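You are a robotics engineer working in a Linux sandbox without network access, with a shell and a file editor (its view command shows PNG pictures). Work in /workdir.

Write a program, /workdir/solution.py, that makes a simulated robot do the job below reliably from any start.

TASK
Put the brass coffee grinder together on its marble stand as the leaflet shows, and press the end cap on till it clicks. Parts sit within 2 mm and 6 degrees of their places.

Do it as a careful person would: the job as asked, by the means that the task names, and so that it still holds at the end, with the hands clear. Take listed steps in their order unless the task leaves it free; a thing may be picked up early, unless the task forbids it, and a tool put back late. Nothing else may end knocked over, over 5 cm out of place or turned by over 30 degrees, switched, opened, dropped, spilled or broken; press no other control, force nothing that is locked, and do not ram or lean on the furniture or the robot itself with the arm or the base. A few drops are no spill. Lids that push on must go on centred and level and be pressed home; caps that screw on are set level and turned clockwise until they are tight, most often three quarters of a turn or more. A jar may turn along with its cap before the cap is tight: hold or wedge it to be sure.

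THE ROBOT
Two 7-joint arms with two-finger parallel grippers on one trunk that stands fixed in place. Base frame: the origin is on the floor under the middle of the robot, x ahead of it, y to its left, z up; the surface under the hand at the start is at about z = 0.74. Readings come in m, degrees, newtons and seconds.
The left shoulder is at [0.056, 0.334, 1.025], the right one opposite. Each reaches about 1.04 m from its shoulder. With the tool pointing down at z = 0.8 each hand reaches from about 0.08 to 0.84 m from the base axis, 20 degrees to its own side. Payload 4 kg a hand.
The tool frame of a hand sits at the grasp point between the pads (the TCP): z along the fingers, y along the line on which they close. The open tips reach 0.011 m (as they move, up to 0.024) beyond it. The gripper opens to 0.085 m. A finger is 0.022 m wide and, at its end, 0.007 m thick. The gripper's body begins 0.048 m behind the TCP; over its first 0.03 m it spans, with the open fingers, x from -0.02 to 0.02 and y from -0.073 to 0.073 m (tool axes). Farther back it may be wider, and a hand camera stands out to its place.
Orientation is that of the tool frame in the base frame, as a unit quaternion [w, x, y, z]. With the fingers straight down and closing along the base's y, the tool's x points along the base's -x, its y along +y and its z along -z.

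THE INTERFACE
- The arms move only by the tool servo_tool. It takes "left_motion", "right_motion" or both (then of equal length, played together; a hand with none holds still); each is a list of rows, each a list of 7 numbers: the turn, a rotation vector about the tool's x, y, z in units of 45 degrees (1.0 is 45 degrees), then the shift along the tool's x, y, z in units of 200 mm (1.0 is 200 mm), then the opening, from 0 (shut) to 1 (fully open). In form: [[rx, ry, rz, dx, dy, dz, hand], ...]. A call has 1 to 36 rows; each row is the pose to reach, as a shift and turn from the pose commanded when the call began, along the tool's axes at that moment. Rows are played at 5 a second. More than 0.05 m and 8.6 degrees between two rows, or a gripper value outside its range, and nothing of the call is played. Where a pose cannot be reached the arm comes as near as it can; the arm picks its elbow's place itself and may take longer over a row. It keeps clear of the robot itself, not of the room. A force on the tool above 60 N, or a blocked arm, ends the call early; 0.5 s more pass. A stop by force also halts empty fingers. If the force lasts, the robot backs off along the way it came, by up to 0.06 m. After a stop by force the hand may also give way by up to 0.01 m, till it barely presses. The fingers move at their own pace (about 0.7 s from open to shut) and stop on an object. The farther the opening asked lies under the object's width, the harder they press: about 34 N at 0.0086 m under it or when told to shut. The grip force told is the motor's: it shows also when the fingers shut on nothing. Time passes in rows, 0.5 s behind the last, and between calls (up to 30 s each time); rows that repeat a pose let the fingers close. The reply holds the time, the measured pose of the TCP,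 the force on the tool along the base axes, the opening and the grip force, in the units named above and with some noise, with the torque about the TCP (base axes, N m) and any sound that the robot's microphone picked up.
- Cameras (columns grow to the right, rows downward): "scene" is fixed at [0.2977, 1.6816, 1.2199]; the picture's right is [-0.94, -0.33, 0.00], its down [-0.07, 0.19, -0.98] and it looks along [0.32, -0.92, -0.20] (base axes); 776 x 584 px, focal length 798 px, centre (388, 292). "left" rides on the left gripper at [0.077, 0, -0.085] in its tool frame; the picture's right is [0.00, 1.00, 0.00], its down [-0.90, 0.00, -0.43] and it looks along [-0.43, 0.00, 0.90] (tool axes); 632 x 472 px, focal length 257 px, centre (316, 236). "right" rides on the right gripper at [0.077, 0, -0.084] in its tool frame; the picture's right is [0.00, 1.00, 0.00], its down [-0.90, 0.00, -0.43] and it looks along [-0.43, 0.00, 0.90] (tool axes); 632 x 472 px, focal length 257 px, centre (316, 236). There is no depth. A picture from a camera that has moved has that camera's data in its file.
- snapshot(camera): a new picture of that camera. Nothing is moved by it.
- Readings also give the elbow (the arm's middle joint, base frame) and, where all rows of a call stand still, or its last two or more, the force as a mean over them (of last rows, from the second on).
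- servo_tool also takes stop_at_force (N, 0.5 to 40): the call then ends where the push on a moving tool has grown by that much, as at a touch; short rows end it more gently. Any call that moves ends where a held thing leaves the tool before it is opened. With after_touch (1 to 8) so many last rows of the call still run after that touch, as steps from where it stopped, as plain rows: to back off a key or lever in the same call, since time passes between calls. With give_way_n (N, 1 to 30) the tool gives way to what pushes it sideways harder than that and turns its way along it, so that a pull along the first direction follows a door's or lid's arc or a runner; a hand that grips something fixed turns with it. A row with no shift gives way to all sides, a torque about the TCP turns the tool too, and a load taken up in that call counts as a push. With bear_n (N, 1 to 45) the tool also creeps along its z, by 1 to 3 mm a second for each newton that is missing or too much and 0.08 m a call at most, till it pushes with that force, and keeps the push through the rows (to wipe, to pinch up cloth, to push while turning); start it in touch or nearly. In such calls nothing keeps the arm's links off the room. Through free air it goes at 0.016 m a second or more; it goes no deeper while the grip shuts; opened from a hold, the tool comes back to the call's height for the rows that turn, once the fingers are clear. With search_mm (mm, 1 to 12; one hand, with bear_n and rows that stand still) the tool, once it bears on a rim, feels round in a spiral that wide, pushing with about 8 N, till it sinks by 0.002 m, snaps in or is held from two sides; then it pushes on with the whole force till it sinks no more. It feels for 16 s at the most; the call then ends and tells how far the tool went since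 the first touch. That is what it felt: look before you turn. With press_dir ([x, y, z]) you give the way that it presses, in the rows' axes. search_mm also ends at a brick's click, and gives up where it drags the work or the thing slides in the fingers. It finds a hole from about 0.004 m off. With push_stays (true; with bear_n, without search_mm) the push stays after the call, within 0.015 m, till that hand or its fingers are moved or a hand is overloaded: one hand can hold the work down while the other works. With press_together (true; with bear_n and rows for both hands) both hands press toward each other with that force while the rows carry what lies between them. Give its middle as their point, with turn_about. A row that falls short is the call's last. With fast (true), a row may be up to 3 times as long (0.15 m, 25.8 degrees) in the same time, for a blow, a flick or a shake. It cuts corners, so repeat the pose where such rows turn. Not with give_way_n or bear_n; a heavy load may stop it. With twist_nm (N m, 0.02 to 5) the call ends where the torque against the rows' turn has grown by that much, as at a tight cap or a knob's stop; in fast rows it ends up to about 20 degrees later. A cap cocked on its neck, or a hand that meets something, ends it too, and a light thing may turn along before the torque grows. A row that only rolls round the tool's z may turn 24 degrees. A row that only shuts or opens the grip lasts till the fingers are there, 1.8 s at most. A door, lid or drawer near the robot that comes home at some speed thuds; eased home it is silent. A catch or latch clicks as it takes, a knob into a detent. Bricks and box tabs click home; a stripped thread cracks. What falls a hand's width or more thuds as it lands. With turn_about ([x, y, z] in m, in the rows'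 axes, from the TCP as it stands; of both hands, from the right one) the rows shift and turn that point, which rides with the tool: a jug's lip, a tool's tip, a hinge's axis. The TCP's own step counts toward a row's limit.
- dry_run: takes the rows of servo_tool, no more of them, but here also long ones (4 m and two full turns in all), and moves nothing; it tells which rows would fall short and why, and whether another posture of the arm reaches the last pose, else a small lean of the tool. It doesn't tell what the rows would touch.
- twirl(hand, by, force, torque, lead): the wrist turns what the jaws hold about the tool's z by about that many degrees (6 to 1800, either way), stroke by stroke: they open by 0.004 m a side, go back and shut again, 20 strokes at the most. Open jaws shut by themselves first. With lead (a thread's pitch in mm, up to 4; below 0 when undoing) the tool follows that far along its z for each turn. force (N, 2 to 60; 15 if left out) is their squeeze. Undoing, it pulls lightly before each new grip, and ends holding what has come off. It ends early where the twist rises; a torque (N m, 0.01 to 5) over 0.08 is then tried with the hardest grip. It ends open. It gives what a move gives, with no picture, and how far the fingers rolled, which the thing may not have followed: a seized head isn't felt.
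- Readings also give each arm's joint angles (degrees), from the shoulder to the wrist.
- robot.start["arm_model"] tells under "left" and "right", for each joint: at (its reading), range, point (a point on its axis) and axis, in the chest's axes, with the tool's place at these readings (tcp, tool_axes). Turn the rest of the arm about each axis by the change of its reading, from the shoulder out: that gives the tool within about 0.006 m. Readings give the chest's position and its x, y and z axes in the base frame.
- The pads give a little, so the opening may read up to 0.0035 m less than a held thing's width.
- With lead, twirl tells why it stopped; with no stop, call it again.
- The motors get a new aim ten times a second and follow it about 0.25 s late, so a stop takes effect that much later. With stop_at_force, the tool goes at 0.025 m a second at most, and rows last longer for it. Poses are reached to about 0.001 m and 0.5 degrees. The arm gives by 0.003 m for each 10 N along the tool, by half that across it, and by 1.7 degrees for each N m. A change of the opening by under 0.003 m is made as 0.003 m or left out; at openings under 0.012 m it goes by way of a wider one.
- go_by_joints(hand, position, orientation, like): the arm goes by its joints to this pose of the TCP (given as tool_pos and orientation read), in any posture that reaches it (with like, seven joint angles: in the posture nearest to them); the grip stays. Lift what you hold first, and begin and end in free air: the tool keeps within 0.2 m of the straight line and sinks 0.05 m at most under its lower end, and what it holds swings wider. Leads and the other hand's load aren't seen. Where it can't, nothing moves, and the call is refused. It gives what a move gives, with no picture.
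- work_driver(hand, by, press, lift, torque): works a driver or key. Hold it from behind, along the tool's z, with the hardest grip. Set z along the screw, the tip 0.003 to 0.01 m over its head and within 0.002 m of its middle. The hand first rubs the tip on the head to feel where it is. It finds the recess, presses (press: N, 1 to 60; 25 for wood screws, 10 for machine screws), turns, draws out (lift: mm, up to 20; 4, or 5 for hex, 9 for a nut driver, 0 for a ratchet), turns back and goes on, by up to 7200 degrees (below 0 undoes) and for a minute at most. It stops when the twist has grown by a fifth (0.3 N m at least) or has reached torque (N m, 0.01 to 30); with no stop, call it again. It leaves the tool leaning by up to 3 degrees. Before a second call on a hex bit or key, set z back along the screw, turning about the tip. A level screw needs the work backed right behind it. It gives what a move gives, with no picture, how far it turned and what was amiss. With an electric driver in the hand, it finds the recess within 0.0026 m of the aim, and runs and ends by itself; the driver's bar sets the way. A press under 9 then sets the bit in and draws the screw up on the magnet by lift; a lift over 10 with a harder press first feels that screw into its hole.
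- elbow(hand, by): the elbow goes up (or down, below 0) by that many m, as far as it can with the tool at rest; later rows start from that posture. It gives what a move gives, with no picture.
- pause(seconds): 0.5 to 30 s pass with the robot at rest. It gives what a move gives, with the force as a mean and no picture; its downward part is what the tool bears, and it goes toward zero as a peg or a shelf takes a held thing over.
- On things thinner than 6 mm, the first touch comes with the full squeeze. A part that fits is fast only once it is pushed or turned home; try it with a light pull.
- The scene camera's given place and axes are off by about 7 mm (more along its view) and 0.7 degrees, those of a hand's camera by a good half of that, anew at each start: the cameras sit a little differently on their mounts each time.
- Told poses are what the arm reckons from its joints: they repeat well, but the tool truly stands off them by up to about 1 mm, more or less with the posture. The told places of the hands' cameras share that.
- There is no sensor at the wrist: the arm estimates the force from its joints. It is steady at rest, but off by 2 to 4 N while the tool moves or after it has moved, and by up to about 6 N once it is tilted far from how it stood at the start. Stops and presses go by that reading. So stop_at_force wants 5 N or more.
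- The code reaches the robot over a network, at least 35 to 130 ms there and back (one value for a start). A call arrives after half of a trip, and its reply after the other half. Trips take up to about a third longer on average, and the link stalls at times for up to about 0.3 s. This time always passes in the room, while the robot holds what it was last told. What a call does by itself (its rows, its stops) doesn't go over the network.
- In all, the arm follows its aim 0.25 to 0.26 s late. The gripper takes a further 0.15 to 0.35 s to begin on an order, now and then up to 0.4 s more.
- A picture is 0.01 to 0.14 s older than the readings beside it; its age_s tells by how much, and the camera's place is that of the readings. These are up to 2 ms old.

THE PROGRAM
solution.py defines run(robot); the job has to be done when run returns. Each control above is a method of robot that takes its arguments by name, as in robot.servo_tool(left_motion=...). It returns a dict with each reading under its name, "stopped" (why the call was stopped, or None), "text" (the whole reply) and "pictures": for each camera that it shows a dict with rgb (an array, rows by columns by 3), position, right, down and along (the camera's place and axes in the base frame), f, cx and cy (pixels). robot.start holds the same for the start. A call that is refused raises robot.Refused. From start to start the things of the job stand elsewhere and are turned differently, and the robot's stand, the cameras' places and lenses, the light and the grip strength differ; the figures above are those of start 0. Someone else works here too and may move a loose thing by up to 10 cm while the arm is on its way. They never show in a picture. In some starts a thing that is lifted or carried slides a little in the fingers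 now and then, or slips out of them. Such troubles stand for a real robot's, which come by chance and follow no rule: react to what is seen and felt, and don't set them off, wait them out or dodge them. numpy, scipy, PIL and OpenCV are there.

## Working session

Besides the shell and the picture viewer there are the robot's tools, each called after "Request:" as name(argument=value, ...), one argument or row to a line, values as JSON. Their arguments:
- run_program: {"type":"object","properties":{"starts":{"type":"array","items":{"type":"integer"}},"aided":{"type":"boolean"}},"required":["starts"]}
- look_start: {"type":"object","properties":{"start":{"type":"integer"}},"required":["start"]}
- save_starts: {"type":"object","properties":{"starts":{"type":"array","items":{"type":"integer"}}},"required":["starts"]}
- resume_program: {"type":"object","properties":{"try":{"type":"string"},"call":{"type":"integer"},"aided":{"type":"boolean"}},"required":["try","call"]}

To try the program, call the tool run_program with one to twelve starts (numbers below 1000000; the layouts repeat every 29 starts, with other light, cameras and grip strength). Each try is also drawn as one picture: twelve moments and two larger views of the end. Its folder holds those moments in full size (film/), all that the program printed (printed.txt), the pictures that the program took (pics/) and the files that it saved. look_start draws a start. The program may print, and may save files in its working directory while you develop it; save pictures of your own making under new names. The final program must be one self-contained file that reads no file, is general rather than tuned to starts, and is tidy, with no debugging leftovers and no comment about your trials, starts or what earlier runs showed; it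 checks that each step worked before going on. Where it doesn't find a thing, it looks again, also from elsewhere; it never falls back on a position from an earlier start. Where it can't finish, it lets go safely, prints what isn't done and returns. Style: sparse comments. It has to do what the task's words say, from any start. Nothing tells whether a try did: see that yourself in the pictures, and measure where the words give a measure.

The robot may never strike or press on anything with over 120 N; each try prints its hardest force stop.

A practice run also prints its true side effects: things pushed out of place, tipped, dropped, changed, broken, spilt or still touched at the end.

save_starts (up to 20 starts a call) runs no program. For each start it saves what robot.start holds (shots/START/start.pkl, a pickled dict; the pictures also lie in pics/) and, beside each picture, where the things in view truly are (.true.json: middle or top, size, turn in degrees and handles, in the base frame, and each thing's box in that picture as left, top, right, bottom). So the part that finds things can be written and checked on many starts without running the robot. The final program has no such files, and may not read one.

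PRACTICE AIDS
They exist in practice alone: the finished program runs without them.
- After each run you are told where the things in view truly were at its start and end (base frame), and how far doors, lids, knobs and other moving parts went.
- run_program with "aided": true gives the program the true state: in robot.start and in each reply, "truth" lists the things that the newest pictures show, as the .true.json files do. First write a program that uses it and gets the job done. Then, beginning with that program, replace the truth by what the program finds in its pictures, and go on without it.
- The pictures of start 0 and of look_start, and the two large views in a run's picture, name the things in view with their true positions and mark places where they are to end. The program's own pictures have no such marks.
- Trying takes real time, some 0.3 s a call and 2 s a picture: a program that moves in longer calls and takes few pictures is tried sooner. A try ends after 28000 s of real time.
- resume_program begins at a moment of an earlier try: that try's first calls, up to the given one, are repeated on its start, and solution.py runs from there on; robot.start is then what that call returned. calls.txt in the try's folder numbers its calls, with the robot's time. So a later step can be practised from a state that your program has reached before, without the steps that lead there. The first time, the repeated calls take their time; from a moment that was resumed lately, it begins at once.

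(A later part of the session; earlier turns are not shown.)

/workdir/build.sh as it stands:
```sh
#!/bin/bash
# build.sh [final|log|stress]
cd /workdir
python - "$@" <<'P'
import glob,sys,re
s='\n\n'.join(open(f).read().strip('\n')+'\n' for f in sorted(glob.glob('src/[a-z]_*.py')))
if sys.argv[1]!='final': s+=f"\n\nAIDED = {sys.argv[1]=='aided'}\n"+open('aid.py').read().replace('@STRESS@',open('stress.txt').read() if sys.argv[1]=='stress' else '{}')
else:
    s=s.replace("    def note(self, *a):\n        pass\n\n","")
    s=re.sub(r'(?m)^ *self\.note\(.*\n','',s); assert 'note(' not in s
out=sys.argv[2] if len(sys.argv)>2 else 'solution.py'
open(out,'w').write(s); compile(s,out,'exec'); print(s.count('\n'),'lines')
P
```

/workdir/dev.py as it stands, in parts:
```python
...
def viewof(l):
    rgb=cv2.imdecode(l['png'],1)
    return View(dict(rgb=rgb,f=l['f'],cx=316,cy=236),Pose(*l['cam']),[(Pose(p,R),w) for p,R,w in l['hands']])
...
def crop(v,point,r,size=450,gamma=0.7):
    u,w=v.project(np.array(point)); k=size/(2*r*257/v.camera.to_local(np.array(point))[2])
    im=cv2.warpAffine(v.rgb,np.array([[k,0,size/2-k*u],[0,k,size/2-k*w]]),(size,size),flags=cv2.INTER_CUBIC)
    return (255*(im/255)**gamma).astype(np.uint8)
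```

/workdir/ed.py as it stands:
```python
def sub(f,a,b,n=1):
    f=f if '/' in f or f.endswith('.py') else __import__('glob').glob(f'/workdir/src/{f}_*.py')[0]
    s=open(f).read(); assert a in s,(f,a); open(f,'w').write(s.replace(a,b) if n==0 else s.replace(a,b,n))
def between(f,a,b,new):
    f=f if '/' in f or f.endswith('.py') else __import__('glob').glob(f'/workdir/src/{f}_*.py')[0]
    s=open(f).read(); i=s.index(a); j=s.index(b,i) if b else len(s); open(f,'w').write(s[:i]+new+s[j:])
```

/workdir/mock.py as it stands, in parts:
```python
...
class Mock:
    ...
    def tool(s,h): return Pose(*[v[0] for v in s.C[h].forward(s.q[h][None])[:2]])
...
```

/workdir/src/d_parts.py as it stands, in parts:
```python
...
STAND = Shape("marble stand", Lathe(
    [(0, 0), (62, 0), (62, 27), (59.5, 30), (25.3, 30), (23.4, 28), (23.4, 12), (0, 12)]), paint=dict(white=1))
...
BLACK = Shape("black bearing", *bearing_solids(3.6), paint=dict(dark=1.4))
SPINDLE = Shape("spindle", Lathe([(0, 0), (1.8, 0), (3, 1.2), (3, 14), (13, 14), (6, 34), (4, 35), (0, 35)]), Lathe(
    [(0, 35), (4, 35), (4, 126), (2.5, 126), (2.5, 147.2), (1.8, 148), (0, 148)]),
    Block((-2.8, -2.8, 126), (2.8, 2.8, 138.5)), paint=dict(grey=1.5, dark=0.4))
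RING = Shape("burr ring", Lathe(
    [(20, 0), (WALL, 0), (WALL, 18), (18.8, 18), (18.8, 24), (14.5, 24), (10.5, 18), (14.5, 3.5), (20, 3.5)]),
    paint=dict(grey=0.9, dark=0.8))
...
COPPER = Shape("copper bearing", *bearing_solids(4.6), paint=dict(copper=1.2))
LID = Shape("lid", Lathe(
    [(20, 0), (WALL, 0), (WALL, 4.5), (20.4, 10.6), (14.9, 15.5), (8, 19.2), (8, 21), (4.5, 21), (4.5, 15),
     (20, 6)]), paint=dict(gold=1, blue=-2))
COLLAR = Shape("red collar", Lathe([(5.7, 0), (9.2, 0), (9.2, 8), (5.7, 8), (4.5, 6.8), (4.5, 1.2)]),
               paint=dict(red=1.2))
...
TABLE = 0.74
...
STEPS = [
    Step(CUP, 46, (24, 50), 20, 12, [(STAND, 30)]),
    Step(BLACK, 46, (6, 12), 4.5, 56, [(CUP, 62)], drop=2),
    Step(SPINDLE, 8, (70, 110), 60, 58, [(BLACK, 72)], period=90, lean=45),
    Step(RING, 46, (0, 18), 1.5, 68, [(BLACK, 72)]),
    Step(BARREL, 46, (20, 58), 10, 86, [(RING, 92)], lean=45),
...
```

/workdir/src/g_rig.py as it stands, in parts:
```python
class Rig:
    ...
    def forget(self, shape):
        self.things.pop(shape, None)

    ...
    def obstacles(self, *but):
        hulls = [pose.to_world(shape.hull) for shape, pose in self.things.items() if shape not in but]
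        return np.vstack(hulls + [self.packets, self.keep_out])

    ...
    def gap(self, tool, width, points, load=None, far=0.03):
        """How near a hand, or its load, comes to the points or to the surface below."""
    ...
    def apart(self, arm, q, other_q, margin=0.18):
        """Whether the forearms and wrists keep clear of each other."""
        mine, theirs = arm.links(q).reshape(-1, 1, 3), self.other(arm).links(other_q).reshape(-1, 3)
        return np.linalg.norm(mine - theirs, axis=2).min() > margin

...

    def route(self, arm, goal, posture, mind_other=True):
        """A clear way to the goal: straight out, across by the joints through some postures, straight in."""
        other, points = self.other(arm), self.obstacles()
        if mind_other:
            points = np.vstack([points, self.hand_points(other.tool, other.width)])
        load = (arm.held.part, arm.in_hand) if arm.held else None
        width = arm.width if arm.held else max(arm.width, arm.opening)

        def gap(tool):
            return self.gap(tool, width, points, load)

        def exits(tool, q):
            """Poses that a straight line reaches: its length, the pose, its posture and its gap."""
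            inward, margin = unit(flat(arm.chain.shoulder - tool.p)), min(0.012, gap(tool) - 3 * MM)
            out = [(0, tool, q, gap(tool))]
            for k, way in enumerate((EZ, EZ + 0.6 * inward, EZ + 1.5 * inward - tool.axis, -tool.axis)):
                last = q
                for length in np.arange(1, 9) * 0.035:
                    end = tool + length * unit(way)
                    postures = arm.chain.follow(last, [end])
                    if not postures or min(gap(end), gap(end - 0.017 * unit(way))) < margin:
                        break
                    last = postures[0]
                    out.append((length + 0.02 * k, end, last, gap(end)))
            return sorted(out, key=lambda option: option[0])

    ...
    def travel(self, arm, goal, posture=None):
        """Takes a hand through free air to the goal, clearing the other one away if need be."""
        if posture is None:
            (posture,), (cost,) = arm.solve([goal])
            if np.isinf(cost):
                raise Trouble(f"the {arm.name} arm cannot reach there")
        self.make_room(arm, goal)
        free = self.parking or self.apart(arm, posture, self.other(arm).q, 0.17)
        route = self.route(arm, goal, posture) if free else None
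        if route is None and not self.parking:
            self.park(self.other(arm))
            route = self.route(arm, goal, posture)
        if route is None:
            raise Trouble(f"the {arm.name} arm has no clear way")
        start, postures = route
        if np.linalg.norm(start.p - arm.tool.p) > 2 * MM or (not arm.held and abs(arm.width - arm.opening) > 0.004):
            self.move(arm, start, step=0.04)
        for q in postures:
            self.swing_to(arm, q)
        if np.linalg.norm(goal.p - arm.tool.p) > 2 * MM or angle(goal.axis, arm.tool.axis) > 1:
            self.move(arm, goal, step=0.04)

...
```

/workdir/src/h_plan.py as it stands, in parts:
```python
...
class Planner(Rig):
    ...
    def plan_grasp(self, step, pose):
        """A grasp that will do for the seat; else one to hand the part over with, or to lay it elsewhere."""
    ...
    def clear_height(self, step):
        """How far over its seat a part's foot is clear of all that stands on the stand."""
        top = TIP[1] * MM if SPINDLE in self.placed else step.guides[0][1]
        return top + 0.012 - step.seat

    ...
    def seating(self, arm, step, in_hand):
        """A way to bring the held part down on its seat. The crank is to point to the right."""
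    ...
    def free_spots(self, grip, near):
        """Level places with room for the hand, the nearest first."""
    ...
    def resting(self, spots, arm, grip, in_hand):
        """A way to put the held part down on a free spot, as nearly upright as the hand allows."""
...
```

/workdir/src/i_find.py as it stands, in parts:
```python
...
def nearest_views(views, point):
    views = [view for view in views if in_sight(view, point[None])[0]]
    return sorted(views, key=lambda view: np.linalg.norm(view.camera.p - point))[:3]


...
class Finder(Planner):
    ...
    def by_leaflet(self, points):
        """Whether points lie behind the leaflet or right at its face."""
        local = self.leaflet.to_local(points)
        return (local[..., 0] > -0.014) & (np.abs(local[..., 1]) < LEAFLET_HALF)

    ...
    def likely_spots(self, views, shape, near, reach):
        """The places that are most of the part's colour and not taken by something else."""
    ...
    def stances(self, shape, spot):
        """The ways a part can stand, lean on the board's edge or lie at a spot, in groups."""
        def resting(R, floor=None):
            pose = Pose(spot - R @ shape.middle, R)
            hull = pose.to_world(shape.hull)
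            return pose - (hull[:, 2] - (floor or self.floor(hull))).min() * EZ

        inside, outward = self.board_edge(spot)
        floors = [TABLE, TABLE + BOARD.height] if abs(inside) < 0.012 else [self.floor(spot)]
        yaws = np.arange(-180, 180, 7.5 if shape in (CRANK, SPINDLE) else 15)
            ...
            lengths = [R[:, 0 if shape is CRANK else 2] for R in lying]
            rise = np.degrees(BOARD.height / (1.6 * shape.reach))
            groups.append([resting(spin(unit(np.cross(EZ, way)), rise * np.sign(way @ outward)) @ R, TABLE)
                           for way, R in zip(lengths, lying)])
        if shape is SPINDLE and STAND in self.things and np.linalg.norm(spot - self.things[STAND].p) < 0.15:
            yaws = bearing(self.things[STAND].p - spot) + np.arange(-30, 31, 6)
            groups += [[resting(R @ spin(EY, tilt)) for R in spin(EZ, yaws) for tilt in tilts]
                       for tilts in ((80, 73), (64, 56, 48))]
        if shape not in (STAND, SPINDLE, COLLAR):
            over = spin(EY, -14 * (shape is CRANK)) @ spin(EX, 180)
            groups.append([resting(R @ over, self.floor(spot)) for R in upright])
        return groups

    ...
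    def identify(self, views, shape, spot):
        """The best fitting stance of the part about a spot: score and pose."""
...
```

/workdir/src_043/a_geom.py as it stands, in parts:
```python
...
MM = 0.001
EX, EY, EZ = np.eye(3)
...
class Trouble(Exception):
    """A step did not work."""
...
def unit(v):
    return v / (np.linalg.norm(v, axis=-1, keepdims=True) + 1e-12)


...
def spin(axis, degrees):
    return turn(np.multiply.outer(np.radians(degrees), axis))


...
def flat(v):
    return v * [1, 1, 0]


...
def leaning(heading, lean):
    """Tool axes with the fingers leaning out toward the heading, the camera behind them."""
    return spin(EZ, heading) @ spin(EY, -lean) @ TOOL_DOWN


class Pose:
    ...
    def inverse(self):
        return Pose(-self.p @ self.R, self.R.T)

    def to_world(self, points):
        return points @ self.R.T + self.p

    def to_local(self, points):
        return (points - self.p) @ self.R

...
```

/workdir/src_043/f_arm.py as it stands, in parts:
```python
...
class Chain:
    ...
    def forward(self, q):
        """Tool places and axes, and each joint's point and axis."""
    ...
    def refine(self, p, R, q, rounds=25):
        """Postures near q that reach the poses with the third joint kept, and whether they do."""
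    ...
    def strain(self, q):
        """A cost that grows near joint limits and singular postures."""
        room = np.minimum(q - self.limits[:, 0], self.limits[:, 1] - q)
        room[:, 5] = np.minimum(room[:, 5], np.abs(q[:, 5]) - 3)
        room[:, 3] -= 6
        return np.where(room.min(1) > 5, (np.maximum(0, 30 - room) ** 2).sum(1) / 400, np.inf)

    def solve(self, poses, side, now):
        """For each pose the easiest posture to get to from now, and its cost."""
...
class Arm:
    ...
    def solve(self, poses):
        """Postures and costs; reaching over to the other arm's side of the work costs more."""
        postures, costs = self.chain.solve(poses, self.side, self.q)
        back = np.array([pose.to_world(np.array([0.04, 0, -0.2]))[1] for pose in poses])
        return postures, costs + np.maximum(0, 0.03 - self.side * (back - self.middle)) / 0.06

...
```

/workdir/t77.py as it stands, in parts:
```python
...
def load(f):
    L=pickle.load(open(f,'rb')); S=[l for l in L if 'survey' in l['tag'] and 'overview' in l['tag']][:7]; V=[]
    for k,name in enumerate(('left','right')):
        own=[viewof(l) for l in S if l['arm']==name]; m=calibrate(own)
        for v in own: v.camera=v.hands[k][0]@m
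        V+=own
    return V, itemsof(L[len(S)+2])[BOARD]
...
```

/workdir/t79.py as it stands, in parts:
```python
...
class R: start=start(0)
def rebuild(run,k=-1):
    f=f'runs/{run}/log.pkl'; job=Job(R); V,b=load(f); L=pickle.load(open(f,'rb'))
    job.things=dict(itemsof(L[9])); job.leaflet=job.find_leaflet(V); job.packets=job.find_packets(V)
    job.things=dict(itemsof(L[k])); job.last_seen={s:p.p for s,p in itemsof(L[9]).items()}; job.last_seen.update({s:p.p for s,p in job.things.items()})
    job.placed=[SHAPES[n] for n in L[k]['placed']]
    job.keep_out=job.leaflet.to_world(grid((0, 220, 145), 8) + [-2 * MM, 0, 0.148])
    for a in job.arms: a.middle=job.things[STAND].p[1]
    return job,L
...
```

```bash
cd /workdir; echo 4111; sed -n '/STRAY spin/,$p' runs/045_start4111/notes.txt | cut -c1-200 | head -24; echo 4112; sed -n '/STRAY spin/,/=====/p;/spindle has slid/,/=====/p' runs/045_start4112/notes.txt | cut -c1-160 | head -24; echo 4113;  sed -n '/STRAY burr/,$p' runs/045_start4113/notes.txt | cut -c1-260 | head -8; for s in 4109 4110 4112; do echo $s; grep -E "TRUE|centre|cap off" runs/045_start$s/notes.txt | cut -c1-110; done
```

```text
4111
[205 292s] STRAY spindle [ 281.2 -185.9   30.4] 94 leaflet [199.3  41.7   0. ] -6
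[206 295s]   refused go_by_joints it found no way there; nothing moved
[206 295s] TROUBLE go_by_joints was refused: it found no way there; nothing moved
[211 308s] park right
[212 313s] TROUBLE refused stray
[217 320s] search spindle [(0.12, [555, -96, 762]), (0.14, [613, -190, 763]), (0.14, [609, -191, 761]), (0.07, [533, -118, 755]), (0.03, [700, -67, 763]), (0.03, [768, -124, 761]), (0.04, [551, -23, 7
[233 347s] search spindle [(0.97, [888, -130, 755])]
[233 347s] POSE spindle tilt 88 true 88 [-1.6  0.3 -0.4]
[233 347s] plan spindle right True 60 [  3.  63. -25.  54.  31.  39. -14.]
[236 359s] confirm spindle 0.85 [ 0.6 -0.9  0.3] 90
[241 365s] hold 0.58 [-0.8 -0.2  2.9] [ 0.2 -1.4 -0.2]
[242 372s] park left
[243 376s] TROUBLE the right arm has no clear way
[243 376s] TROUBLE there is no place to put the spindle down
[244 381s] park left
[245 386s] TROUBLE the right arm has no clear way
[246 390s] park left
[247 395s] TROUBLE the right arm has no clear way
[247 395s] TROUBLE there is no place to put the spindle down
[248 400s] park left
[249 404s] TROUBLE the right arm has no clear way
[250 409s] park left
[251 413s] TROUBLE the right arm has no clear way
[251 413s] TROUBLE there is no place to put the spindle down
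4112
[181 263s] TROUBLE the spindle has slid in the fingers
[181 263s] TROUBLE there is no place to put the spindle down
[181 263s] TROUBLE there is no place to put the spindle down
[181 263s] park left
[185 281s] hold 0.56 [-0.2 -0.  -0.1] [ 0.1 -0.6  0. ]
[187 281s]   watch 0.3 [-1.5  0.   0. ]
[193 284s]   watch 0.29 [ 0.  -1.5  0. ]
[193 284s]   mouth [-0.3 -2.3  0.7] 0.47 [ 0.  -0.2 -0. ]
[193 284s]   mouth [-1.7  1.   0. ] 0.48 [-0.2 -0.5 -0. ]
[193 284s]   held 0.54 [0.8 2.2 1.6]
[193 284s] align black bearing [1.9 4.9 7.8] 0.2
[197 287s]   moved [0.4 0.1 0.4]
[199 287s]   watch 0.28 [ 0.  -1.5  0. ]
[199 287s]   mouth [-0.7 -3.   0.3] 0.45 [ 0.1  0.1 -0. ]
[199 287s]   mouth [-1.7  1.   0. ] 0.48 [-0.3 -0.5 -0. ]
[199 287s]   held 0.57 [-0.2 -0.8 -0.2]
[199 287s] align black bearing [0.2 0.3 4.4] 0.7
[201 290s] entered 0 -4.5 [ 0.4  0.5 -0.4]
[203 291s]   reply servo_tool stopped in row 5 (left hand): the force on the tool changed by as much as was asked; the commanded pose now lies on the row's line
[204 292s] lowered 9.1 [-1.3 -1.2 -0.9]
[206 294s]    push [ 0.2  0.1 -1.2] [-1.4 -0.4  2.8]
[208 295s]    push [ 0.2  0.1 -1.3] [-1.6 -0.2  5.3]
[210 296s]    push [ 0.3  0.  -1.3] [-2.1  0.3  8.7]
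[212 297s]    push [ 0.4 -0.1 -1.3] [-2.3  0.8 11.5]
4113
[361 553s] STRAY burr ring [180.6  85.6  39.1] 90 leaflet [195.2 -50.1   0. ] -2
[361 553s] park left
[362 557s]   refused go_by_joints it found no way there; nothing moved
[362 557s] TROUBLE go_by_joints was refused: it found no way there; nothing moved
[367 571s] park right
[368 576s] TROUBLE refused stray
[372 581s] search burr ring [(0.26, [800, 236, 764])]
[387 600s] park left
4109
[61 99s] centre [0.2 0.5 0. ] [-0.3 -0.  -0.2] [ 0.8  0.3 -1.7]
[66 102s] TRUE grinder cup [ 0. -1.] z 0 tilt 0 yaw 128.0
[109 139s] centre [-0.7 -0.1  0. ] [-0.3 -0.8  0.4] [-0.2  0.4 -2.7]
[114 142s] TRUE black bearing [ 0. -1.] z 0 tilt 0 yaw 149.0
[234 295s] TRUE burr spindle [ 1. -1.] z 0 tilt 0 yaw -83.0
[267 328s] centre [ 0.1 -0.1  0. ] [ 0.1 -0.1  0. ] [ 0.4 -1.2 -2. ]
[272 332s] TRUE burr ring [0. 0.] z -0 tilt 0 yaw 105.0
[306 367s] centre [ 0.4 -0.9  0. ] [-0.1 -0.1  0. ] [ 2.3 -1.8 -4. ]
[311 370s] TRUE grinder barrel [ 0. -1.] z -0 tilt 0 yaw -37.0
[410 480s] centre [ 0.2 -2.3  0. ] [0.4 0.9 0.4] [-0.2 -1.2 -3.7]
[415 484s] TRUE copper bearing [1. 0.] z 0 tilt 0 yaw 177.0
[464 523s] centre [ 0.6 -0.   0. ] [0.4 0.5 0.1] [ 1.6 -0.2  0.9]
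[469 527s] TRUE domed lid [0. 0.] z 0 tilt 0 yaw -21.0
[542 624s] TRUE red collar [ 0. -1.] z 0 tilt 0 yaw -53.0
[697 949s] TRUE grinder crank [  5. -34.] z -6 tilt 5 yaw -83.0
[699 949s] TRUE grinder crank [  5. -34.] z -6 tilt 5 yaw -83.0
[709 970s] TRUE grinder crank [ -1. -35.] z -5 tilt 4 yaw -90.0
[823 1129s] TRUE end cap [ 1. -2.] z -0 tilt 0 yaw -100.0
[825 1129s] TRUE grinder crank [  2. -35.] z -6 tilt 5 yaw -87.0
[834 1145s] TRUE grinder crank [ -1. -35.] z -6 tilt 4 yaw -91.0
[839 1150s] cap off 2 [ 0.2 -0.1  0. ] [ -1.  -2. 191.]
4110
[57 101s] centre [0.  0.4 0. ] [-0.6  0.1 -0.5] [ 2.2 -0.1 -1.4]
[62 104s] TRUE grinder cup [-1.  0.] z 0 tilt 0 yaw 76.0
[110 153s] centre [-0.4 -0.1  0. ] [ 0.4  0.2 -0.1] [ 0.8 -0.1 -0.5]
[115 156s] TRUE black bearing [0. 0.] z 0 tilt 0 yaw -15.0
[192 214s] TRUE burr spindle [1. 1.] z 0 tilt 0 yaw -90.0
[229 257s] centre [ 0.4 -0.6  0. ] [-0.3  0.1  0. ] [-0.1 -0.5 -1.7]
[234 260s] TRUE burr ring [0. 1.] z -0 tilt 0 yaw 105.0
[344 392s] centre [-0.5  0.8  0. ] [-0.1 -0.1 -0.6] [ 0.9 -1.7 -1.3]
[349 396s] TRUE grinder barrel [1. 1.] z -0 tilt 0 yaw -119.0
[429 493s] centre [1.  0.6 0. ] [ 0.   0.3 -0.8] [-0.3 -1.5 -0.8]
[434 496s] TRUE copper bearing [0. 0.] z 0 tilt 0 yaw 134.0
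[486 545s] centre [0.5 0.1 0. ] [ 0.4  0.1 -0.4] [ 1.7 -1.1  1.1]
[491 548s] TRUE domed lid [0. 1.] z 0 tilt 0 yaw 138.0
[569 634s] TRUE red collar [1. 1.] z 0 tilt 0 yaw 42.0
[608 672s] TRUE grinder crank [  1. -32.] z -6 tilt 6 yaw -89.0
[610 672s] TRUE grinder crank [  1. -32.] z -6 tilt 6 yaw -89.0
[725 798s] TRUE end cap [ 0. -2.] z 1 tilt 1 yaw -33.0
[727 798s] TRUE grinder crank [  1. -35.] z -9 tilt 7 yaw -89.0
[749 836s] cap off 2 [ 0.9 -0.1  0. ] [  1.   0. 191.]
[760 844s] centre [ 0.9 -0.4  0. ] [ 0.1 -1.   0. ] [0.4 1.9 0.2]
[765 847s] cap off 2 [ 0.5 -1.2  0. ] [  0.  -2. 191.]
[776 856s] centre [ 0.4 -1.4  0. ] [ 0.4 -0.2 -0.3] [ 1.3 -0.1 -0.1]
[781 861s] cap off 2 [-0.6 -1.2  0. ] [  0.  -2. 191.]
[790 868s] centre [-0.5 -1.1 -0. ] [-0.2 -0.1 -0.3] [ 0.2 -0.8 -0.4]
4112
[79 138s] centre [0.4 1.1 0. ] [-0.   0.1 -0.3] [-1.  -0.1  0.7]
[84 142s] TRUE grinder cup [ 0. -1.] z 0 tilt 0 yaw 120.0
[167 247s] centre [0.9 0.2 0. ] [-0.3  0.5 -0.1] [-1.4  1.   0.3]
[172 250s] TRUE black bearing [ 0. -1.] z 0 tilt 0 yaw -32.0
[241 316s] TRUE burr spindle [0. 0.] z 0 tilt 0 yaw -96.0
[288 360s] centre [-0.7 -0.4  0. ] [-0.8 -0.2 -0.3] [-1.4  0.5 -0.3]
[293 364s] TRUE burr ring [ 0. -1.] z -0 tilt 0 yaw 142.0
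[330 397s] centre [ 0.5 -0.4  0. ] [0.5 0.  0.5] [-1.2  2.6 -1.3]
[335 400s] TRUE grinder barrel [ 0. -1.] z -0 tilt 0 yaw -90.0
[443 533s] centre [0.6 0.3 0. ] [-0.2 -0.2 -0.2] [-0.2 -0.5  0.7]
[447 536s] TRUE copper bearing [0. 0.] z 0 tilt 0 yaw 89.0
[503 580s] centre [ 0.8 -0.   0. ] [ 0.1  0.7 -0.1] [-0.1 -1.5  0.2]
[508 583s] TRUE domed lid [0. 1.] z 0 tilt 0 yaw -15.0
[586 688s] TRUE red collar [0. 1.] z 0 tilt 0 yaw 168.0
[624 738s] TRUE grinder crank [ -3. -33.] z -6 tilt 6 yaw -96.0
[626 738s] TRUE grinder crank [ -3. -33.] z -6 tilt 6 yaw -96.0
[635 759s] TRUE grinder crank [  2. -35.] z -7 tilt 6 yaw -89.0
[710 828s] TRUE end cap [ 1. -1.] z -0 tilt 0 yaw 167.0
[712 828s] TRUE grinder crank [  2. -34.] z -7 tilt 5 yaw -89.0
[714 828s] cap off 2 [ 0.7 -1.4  0. ] [  1.  -1. 191.]
[725 838s] centre [ 1.2 -1.3 -0. ] [-0.2 -0.5  0. ] [ 0.9 -0.7  1.3]
[730 841s] cap off 2 [ 0.4 -0.9  0. ] [  1.  -1. 191.]
[741 849s] centre [ 0.9 -0.7  0. ] [-0.2 -0.3  0.1] [0.  0.2 1. ]
[746 852s] cap off 2 [ 0.2 -0.5  0. ] [  0.  -1. 191.]
```

```bash
cd /workdir; export OMP_NUM_THREADS=1; cat > t82.py <<'P'
from t79 import *
job,L=rebuild('045_start4111'); l=L[-1]; print(l['n'],l['tag'],l['held'][0][:2])
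arm=job.arms[1]; arm.tool=Pose(*l['hands'][1][:2]); arm.width=l['hands'][1][2]; job.forget(SPINDLE)
arm.q=arm.chain.refine(arm.tool.p[None],arm.tool.R[None],np.array([[3,63,-25,54,31,39,-14.]]))[0][0]; print(arm.q,arm.tool.p,arm.tool.axis)
arm.held=STEPS[2]; arm.in_hand=Pose(*l['held'][0][2:]); arm.opening=0
o=job.arms[0]; o.tool=Pose([0.42,0.42,1.06],leaning(-80,0)); o.q=o.solve([o.tool])[0][0]
pts=job.obstacles(); print('gap',job.gap(arm.tool,arm.width,pts,(SPINDLE,arm.in_hand)), (arm.tool@arm.in_hand).p,(arm.tool@arm.in_hand).axis)
way=job.seating(arm,STEPS[2],arm.in_hand); print(way and (way[0],way[2]))
goal=(way[1]+(job.clear_height(STEPS[2])+0.012)*EZ)@arm.in_hand.inverse(); print(goal.p,goal.axis)
def tr(frame,event,arg):
    if frame.f_code.co_name=='route':
        def loc(fr,ev,a):
            if ev=='return':
                for n in ('starts','ends'): print(n,[(round(e[0],2),round(e[3]*1000)) for e in fr.f_locals[n]])
            return loc
        return loc
sys.settrace(tr); r=job.route(arm,goal,way[2][0]); sys.settrace(None); print(r)
sw=np.linspace(arm.q,way[2][0],12); p,R,_,_=arm.chain.forward(sw); print(p, [round(job.gap(Pose(a,b),arm.width,pts,(SPINDLE,arm.in_hand))*1000) for a,b in zip(p,R)], job.apart(arm,sw,o.q,0.14), job.apart(arm,way[2][0],o.q,0.17))
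print(len(job.free_spots(STEPS[2],arm.tool.p)))
P
python t82.py
```

```text
241 ['fit_part', 'fetch', 'measure_hold'] ('right', 'spindle')
[  4.9   68.47 -25.    45.63  30.92  40.17 -11.86] [ 0.87 -0.14  0.81] [ 0.48  0.14 -0.87]
gap 0.016275989971479263 [ 0.96 -0.11  0.79] [-0.96 -0.27  0.  ]
(np.float64(1.8196284109469991), [array([ 65.37,  51.54, -25.  ,  83.96,  86.78,  77.15,  51.03]), array([ 65.36,  53.42, -25.  ,  84.41,  88.07,  76.97,  48.83]), array([ 65.36,  55.36, -25.  ,  84.71,  89.37,  76.84,  46.72]), array([ 71.04,  51.34, -25.  ,  85.86,  83.78,  80.72,  47.06])])
[0.43 0.2  0.93] [ 0.86 -0.   -0.5 ]
starts [(0, 16), (np.float64(0.04), 20)]
ends [(0, 24), (np.float64(0.04), 30), (np.float64(0.06), 30), (np.float64(0.07), 30), (np.float64(0.08), 30), (np.float64(0.09), 30), (np.float64(0.1), 30), (np.float64(0.11), 30), (np.float64(0.11), 30), (np.float64(0.12), 30), (np.float64(0.13), 30), (np.float64(0.14), 30), (np.float64(0.15), 30), (np.float64(0.16), 30), (np.float64(0.16), 30), (np.float64(0.18), 30), (np.float64(0.18), 30), (np.float64(0.2), 30), (np.float64(0.2), 30), (np.float64(0.21), 30), (np.float64(0.22), 30), (np.float64(0.23), 30), (np.float64(0.24), 30), (np.float64(0.25), 30), (np.float64(0.25), 30), (np.float64(0.26), 30), (np.float64(0.27), 30), (np.float64(0.28), 30), (np.float64(0.29), 30), (np.float64(0.3), 30), (np.float64(0.31), 30), (np.float64(0.32), 30), (np.float64(0.34), 30)]
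None
[[ 0.87 -0.14  0.81]
 [ 0.82 -0.08  0.8 ]
 [ 0.78 -0.04  0.79]
 [ 0.73  0.    0.79]
 [ 0.69  0.03  0.8 ]
 [ 0.65  0.06  0.81]
 [ 0.61  0.09  0.82]
 [ 0.58  0.11  0.84]
 [ 0.54  0.13  0.86]
 [ 0.5   0.16  0.88]
 [ 0.47  0.18  0.91]
 [ 0.43  0.2   0.93]] [16, -6, -2, -13, -19, -21, -17, -7, 8, 13, 1, 25] True True
42
```

```bash
cd /workdir; export OMP_NUM_THREADS=1; cat >> t82.py <<'P'
print(arm.chain.limits.T)
tool=arm.tool; inward=unit(flat(arm.chain.shoulder-tool.p))
for way in (EZ,EZ+0.6*inward,EZ+1.5*inward-tool.axis,-tool.axis):
    for Ln in (0.035,0.07,0.105):
        e=tool+Ln*unit(way); q,ok=arm.chain.refine(e.p[None],e.R[None],arm.q[None]); print(unit(way),Ln,q[0],ok,arm.chain.strain(q),round(job.gap(e,arm.width,pts,(SPINDLE,arm.in_hand))*1000,1),round(job.gap(e,arm.width,pts)*1000,1))
cen,hal=SPINDLE.boxes; P=(tool@arm.in_hand); d=np.linalg.norm(pts-P.p,axis=1); print(pts[d.argmin()], job.leaflet.p, job.leaflet.to_local(P.p))
P
python t82.py | tail -16
```

```text
42
[[-175. -126. -175.    2. -175. -117. -175.]
 [ 175.  126.  175.  145.  175.  117.  175.]]
[0. 0. 1.] 0.035 [  5.1   66.07 -25.    44.16  29.02  43.71 -10.35] [ True] [0.] 20.0 21.5
[0. 0. 1.] 0.07 [  5.42  63.99 -25.    41.98  27.32  47.62  -8.89] [ True] [0.] 7.0 29.5
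[0. 0. 1.] 0.105 [  5.91  62.39 -25.    38.72  25.81  52.12  -7.37] [ True] [0.] 0.6 30.0
[-0.5  -0.12  0.86] 0.035 [  3.88  63.54 -25.    51.34  30.76  39.71 -13.22] [ True] [0.] 11.2 30.0
[-0.5  -0.12  0.86] 0.07 [  3.    58.85 -25.    56.1   30.01  39.75 -13.92] [ True] [0.] 6.3 30.0
[-0.5  -0.12  0.86] 0.105 [  2.25  54.41 -25.    59.87  28.75  40.38 -14.  ] [ True] [0.] 12.5 30.0
[-0.71 -0.18  0.68] 0.035 [  3.38  62.87 -25.    54.27  31.83  37.75 -14.64] [ True] [0.] 11.9 30.0
[-0.71 -0.18  0.68] 0.07 [  2.1   57.66 -25.    61.48  32.01  36.1  -16.55] [ True] [0.] 8.1 30.0
[-0.71 -0.18  0.68] 0.105 [  0.97  52.67 -25.    67.69  31.49  34.98 -17.65] [ True] [0.] 27.1 30.0
[-0.48 -0.14  0.87] 0.035 [  3.86  63.6  -25.    51.14  30.66  39.84 -13.05] [ True] [0.] 11.7 30.0
[-0.48 -0.14  0.87] 0.07 [  2.96  58.96 -25.    55.71  29.82  39.99 -13.6 ] [ True] [0.] 7.0 30.0
[-0.48 -0.14  0.87] 0.105 [  2.18  54.58 -25.    59.3   28.49  40.72 -13.55] [ True] [0.] 12.0 30.0
[ 0.89 -0.1   0.82] [0.88 0.12 0.74] [ 0.07 -0.22  0.09]
```

```bash
cd /workdir; export OMP_NUM_THREADS=1; sed -n '/STRAY burr/,$p' runs/045_start4113/notes.txt | grep search | cut -c1-330 | head -5; cat > t83.py <<'P'
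from t79 import *
job,L=rebuild('045_start4113'); S=[l for l in L if l['n']>368][:30]; V=[viewof(l) for l in S]; pt=np.array([0.92,0.108,0.764])
N=nearest_views(V,pt); cv2.imwrite('pics/ring.png',np.hstack([crop(v,pt,0.08,420,1.0) for v in N])[...,::-1])
job.forget(RING); job.dropped={RING}
print([(s*1000).round() for s in job.likely_spots(V[2:14],RING,pt,0.1)]); s,p=job.identify(V[2:14],RING,pt); print(s,p and (p.to_world(RING.middle),p.tilt,p.axis))
P
python t83.py
```

```text
[372 581s] search burr ring [(0.26, [800, 236, 764])]
[390 605s] search burr ring [(0.22, [1009, -523, 752]), (0.4, [786, -462, 763]), (0.13, [1013, 280, 752]), (0.3, [854, -453, 763]), (0.25, [895, -571, 752]), (0.49, [902, -306, 765]), (0.55, [900, -330, 765]), (0.17, [899, -713, 752]), (0.22, [547, 404, 752]), (0.22, [961, -436, 752]), (0.19, [980, -439, 752]), (0.33, [901, -2, 
[406 633s] search burr ring [(0.38, [920, 115, 763]), (0.19, [1009, -522, 752]), (0.38, [784, -464, 763]), (0.43, [901, -323, 765]), (0.27, [853, -453, 763]), (0.21, [894, -561, 752]), (0.24, [543, 396, 752]), (0.24, [958, -435, 752]), (0.19, [980, -439, 752]), (0.3, [901, 0, 765]), (0.15, [867, -735, 752]), (0.07, [1001, 339, 7
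[418 655s] search burr ring [(0.39, [920, 107, 763]), (0.2, [984, -527, 752]), (0.36, [782, -464, 763]), (0.18, [834, -652, 752]), (0.26, [904, -303, 765]), (0.2, [939, -418, 752]), (0.23, [559, 396, 764]), (0.26, [874, -439, 752]), (0.1, [1015, 264, 752]), (0.22, [861, -740, 752]), (0.14, [978, 397, 752]), (0.25, [717, -782, 76
[422 665s] search burr ring [(0.26, [801, 236, 764])]
[array([917., 110., 752.]), array([941., 190., 752.])]
0.4061103042800686 (array([0.92, 0.11, 0.76]), 92.17923039906924, array([ 0.98, -0.19, -0.04]))
```

View /workdir/pics/ring.png

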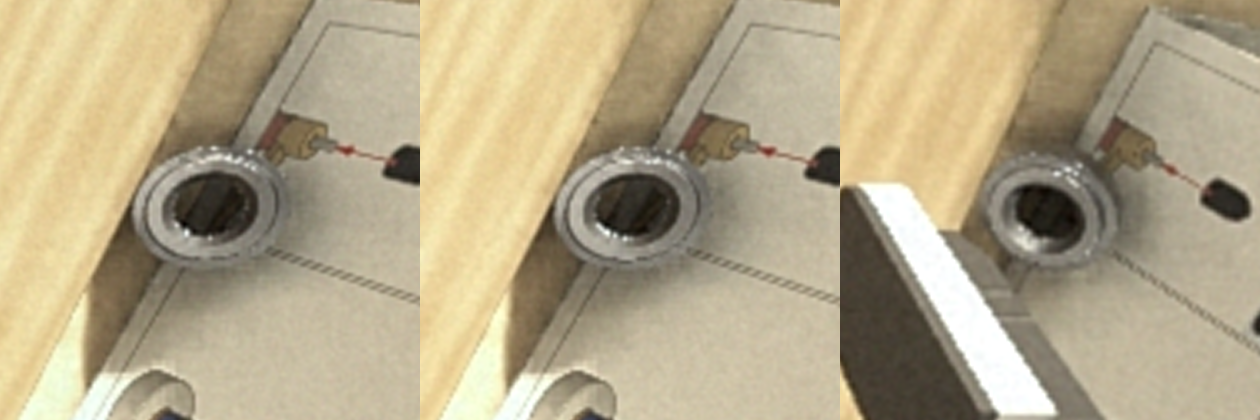

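```bash
cd /workdir; export OMP_NUM_THREADS=1; python - <<'P'
from ed import *
sub('i','''"""The ways a part can stand, lean on the board's edge or lie at a spot, in groups."""''','''"""The ways a part can stand, lean on something or lie at a spot, in groups."""''')
sub('i','''        if shape not in (STAND, SPINDLE, COLLAR):
            over =''','''        if shape in (BLACK, RING, COPPER, LID) and self.by_leaflet(spot + 0.025 * EX):
            groups.append([resting(self.leaflet.R @ spin(EY, tilt), TABLE) for tilt in (-90, -70, 90, 110)])
        if shape not in (STAND, SPINDLE, COLLAR):
            over =''')
sub('g','def route(self, arm, goal, posture, mind_other=True):','def route(self, arm, goal, posture, mind_other=True, room=0.012):')
sub('g','min(0.012, gap(tool) - 3 * MM)','min(room, gap(tool) - 3 * MM)')
sub('g','''        if route is None:
            raise Trouble(f"the {arm.name} arm has no clear way")''','''        if route is None and arm.held and not self.parking:
            route = self.route(arm, goal, posture, room=0.004)
        if route is None:
            raise Trouble(f"the {arm.name} arm has no clear way")''')
P
cat >> t83.py <<'P'
for a,b in ((2,14),(10,22),(16,28)):
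    s,p=job.identify(V[a:b],RING,np.array([0.917,0.11,0.752])); print(round(s,2),p and (p.to_world(RING.middle)*1000,p.tilt,p.axis))
job.things[RING]=p; pl=job.plan_grasp(STEPS[3],p); print(pl and (pl[0].name,pl[3].axis))
P
python t83.py; sed -i 's/r=job.route(arm,goal,way\[2\]\[0\])/r=job.route(arm,goal,way[2][0],room=0.004)/; s/; print(r)/; print("ROUTE",r and (r[0].p,r[1]))/' t82.py; python t82.py | grep ROUTE
```

```text
[array([917., 110., 752.]), array([941., 190., 752.])]
0.5363368154492594 (array([0.92, 0.11, 0.76]), 45.63361336750803, array([-0.7 ,  0.12,  0.7 ]))
0.54 (array([917.82, 108.97, 764.58]), 45.63361336750803, array([-0.7 ,  0.12,  0.7 ]))
0.51 (array([919.01, 109.78, 764.4 ]), 44.51591647435836, array([-0.7 ,  0.04,  0.71]))
0.55 (array([919.28, 109.63, 764.19]), 43.10649483383205, array([-0.68,  0.03,  0.73]))
('left', array([ 0.84,  0.03, -0.53]))
ROUTE (array([ 0.81, -0.15,  0.9 ]), [array([ 65.41,  48.27, -25.  ,  82.72,  84.46,  77.65,  55.3 ])])
```

```bash
cd /workdir; export OMP_NUM_THREADS=1; cat > t84.py <<'P'
import pickle,glob,re,numpy as np
for f in sorted(glob.glob('runs/04[1-5]_*/log.pkl')):
    L=pickle.load(open(f,'rb')); T=[(l['n'],l['tag'][-2:],l['truth']['grinder crank']) for l in L if 'grinder crank' in l['truth'] and 'crank' in l['placed']]
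    if not T or 'end cap' not in L[-1]['placed']: continue
    before=[t for l,t in ((l,l['truth'].get('grinder crank')) for l in L) if t and 'crank' in l['placed'] and 'end cap' not in l['placed']]
    print(f.split('/')[1], 'before cap',before[-1]['tilt'] if before else None,'last',T[-1][2]['tilt'],T[-1][2]['yaw'],T[-1][2]['centre'][2], end=' | ')
print(); print(T[-1][2])
P
python t84.py; cat start0/pics/000_scene.json | head -c 1500; grep -E "pushed|press|heard|push " runs/045_start4110/notes.txt | tail -22 | cut -c1-150
```

```text
041_start4054 before cap 6 last 6 -91.0 0.947 | 041_start4055 before cap 5 last 5 -90.0 0.936 | 041_start4056 before cap 5 last 5 -89.0 0.948 | 041_start4057 before cap 5 last 5 -90.0 0.948 | 041_start4058 before cap 5 last 5 -90.0 0.948 | 041_start4059 before cap 5 last 5 -89.0 0.948 | 041_start4060 before cap 5 last 5 -90.0 0.936 | 041_start4061 before cap 5 last 5 -90.0 0.948 | 041_start4062 before cap 6 last 6 -90.0 0.947 | 041_start4063 before cap 7 last 7 -91.0 0.947 | 041_start4064 before cap 6 last 5 -90.0 0.948 | 041_start4065 before cap 5 last 5 -90.0 0.948 | 042_start4056 before cap 7 last 5 -91.0 0.948 | 042_start4063 before cap 6 last 5 -89.0 0.948 | 042_start4066 before cap 6 last 5 -90.0 0.948 | 042_start4068 before cap 4 last 5 -90.0 0.948 | 042_start4073 before cap 6 last 5 -90.0 0.947 | 042_start4076 before cap 8 last 5 -93.0 0.948 | 042_start4079 before cap 4 last 5 -90.0 0.936 | 042_start4081 before cap 6 last 5 -90.0 0.948 | 042_start4082 before cap 5 last 5 -90.0 0.947 | 042_start4085 before cap 7 last 5 -91.0 0.948 | 042_start4088 before cap 4 last 4 -90.0 0.948 | 042_start4102 before cap 6 last 6 -90.0 0.947 | 044_start4106 before cap 6 last 5 -91.0 0.936 | 044_start4107 before cap 6 last 6 -89.0 0.948 | 045_start4108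 before cap 5 last 5 -90.0 0.936 | 045_start4109 before cap 5 last 4 -91.0 0.948 | 045_start4110 before cap 7 last 6 -89.0 0.947 | 045_start4112 before cap 5 last 5 -89.0 0.948 | 
{"position": [0.2977, 1.6816, 1.2199], "right": [-0.9436, -0.3311, 0.0], "down": [-0.0678, 0.1934, -0.9788], "along": [0.3241, -0.9236, -0.2049], "f": 798.4, "cx": 388.0, "cy": 292.0, "age_s": 0.061}[704 784s]    push [ 0.1  0.1 -8.4] [1.1 1.3 4.2]
[706 785s]    push [ 0.2 -0.9 -8.6] [1.4 1.3 6.7]
[708 786s]    push [ 0.5 -1.1 -8.8] [-0.5  0.3  8.5]
[710 787s]    push [ 0.1  0.  -8.8] [ 0.6  1.5 11.1]
[712 788s]    push [-0.2 -0.1 -8.9] [ 1.2  0.9 12.3]
[714 790s]    push [ 0.2  0.  -9. ] [ 0.5  1.  14.8]
[716 791s]    push [ 0.2 -0.5 -9. ] [ 0.8  1.4 17.1]
[718 792s]    push [ 0.7 -0.8 -9.3] [ 1.2  1.3 18.4]
[720 794s] pushed -2.0 [ 1.4 -0.3  2.6]
[727 798s] press right 15
[732 812s]    push [ 0.1  0.  -0.1] [ 1.4 -1.4  3.8]
[733 813s]    push [ 0.4  0.4 -0.3] [ 1.7 -1.5  6.1]
[734 814s]    push [ 0.3  0.4 -0.4] [ 2.3 -1.4  7.4]
[735 815s]    push [ 0.3  0.6 -0.4] [ 1.9 -2.1  9.8]
[736 816s]    push [ 0.1  0.2 -0.6] [ 2.4 -1.9 12. ]
[737 818s]    push [ 0.2  0.2 -0.7] [ 2.6 -1.1 14.2]
[738 819s]    push [ 0.  -0.1 -0.7] [ 2.3 -1.  16.1]
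[739 820s]    push [ 0.1  0.3 -0.8] [ 2.  -1.5 18. ]
[740 821s]    push [ 0.5  0.4 -0.9] [ 2.3 -1.2 20.2]
[741 822s]    push [ 0.6  0.1 -1.1] [ 1.7 -1.4 21.3]
[742 824s]   reply servo_tool None [("right joints allow a turn about the tool's z of", [40.0, -340.0]), ('heard', 'snap')]
[742 824s]    push [-0.1  0.5 -3. ] [ 1.3 -1.  22.5]Traceback (most recent call last):
  File "/workdir/t84.py", line 7, in <module>
    print(); print(T[-1][2])
                   ~^^^^
IndexError: list index out of range
```

```bash
cd /workdir; tail -8 runs/041_start4063/notes.txt | cut -c1-150; cat runs/041_start4063/printed.txt; grep -l "clicked False" runs/041_*/printed.txt; ./build.sh stress
```

```text
[604 642s]    push [ 0.   0.4 -0.6] [-0.3  0.2 19.5]
[606 643s]    push [ 0.2  0.7 -0.7] [-0.6  0.7 21.8]
[608 644s]    push [ 0.4 -0.2 -1.7] [-1.5  0.8 23.5]
[610 646s]   reply servo_tool None [("right joints allow a turn about the tool's z of", [90.0, -290.0]), ('heard', 'snap')]
[610 646s]    push [ 0.5  0.5 -3. ] [-0.6  1.  24.2]
[612 648s]    eased [ 0.7  0.8 -1.2] [-0.4 -0.2  4.1]
[614 649s] park left
[615 652s] park right
Trying again: the cup slipped out of the fingers
Trying again: the copper bearing slipped out of the fingers
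placed 10 clicked True cpu 99
runs/041_start4056/printed.txt
2350 lines
```

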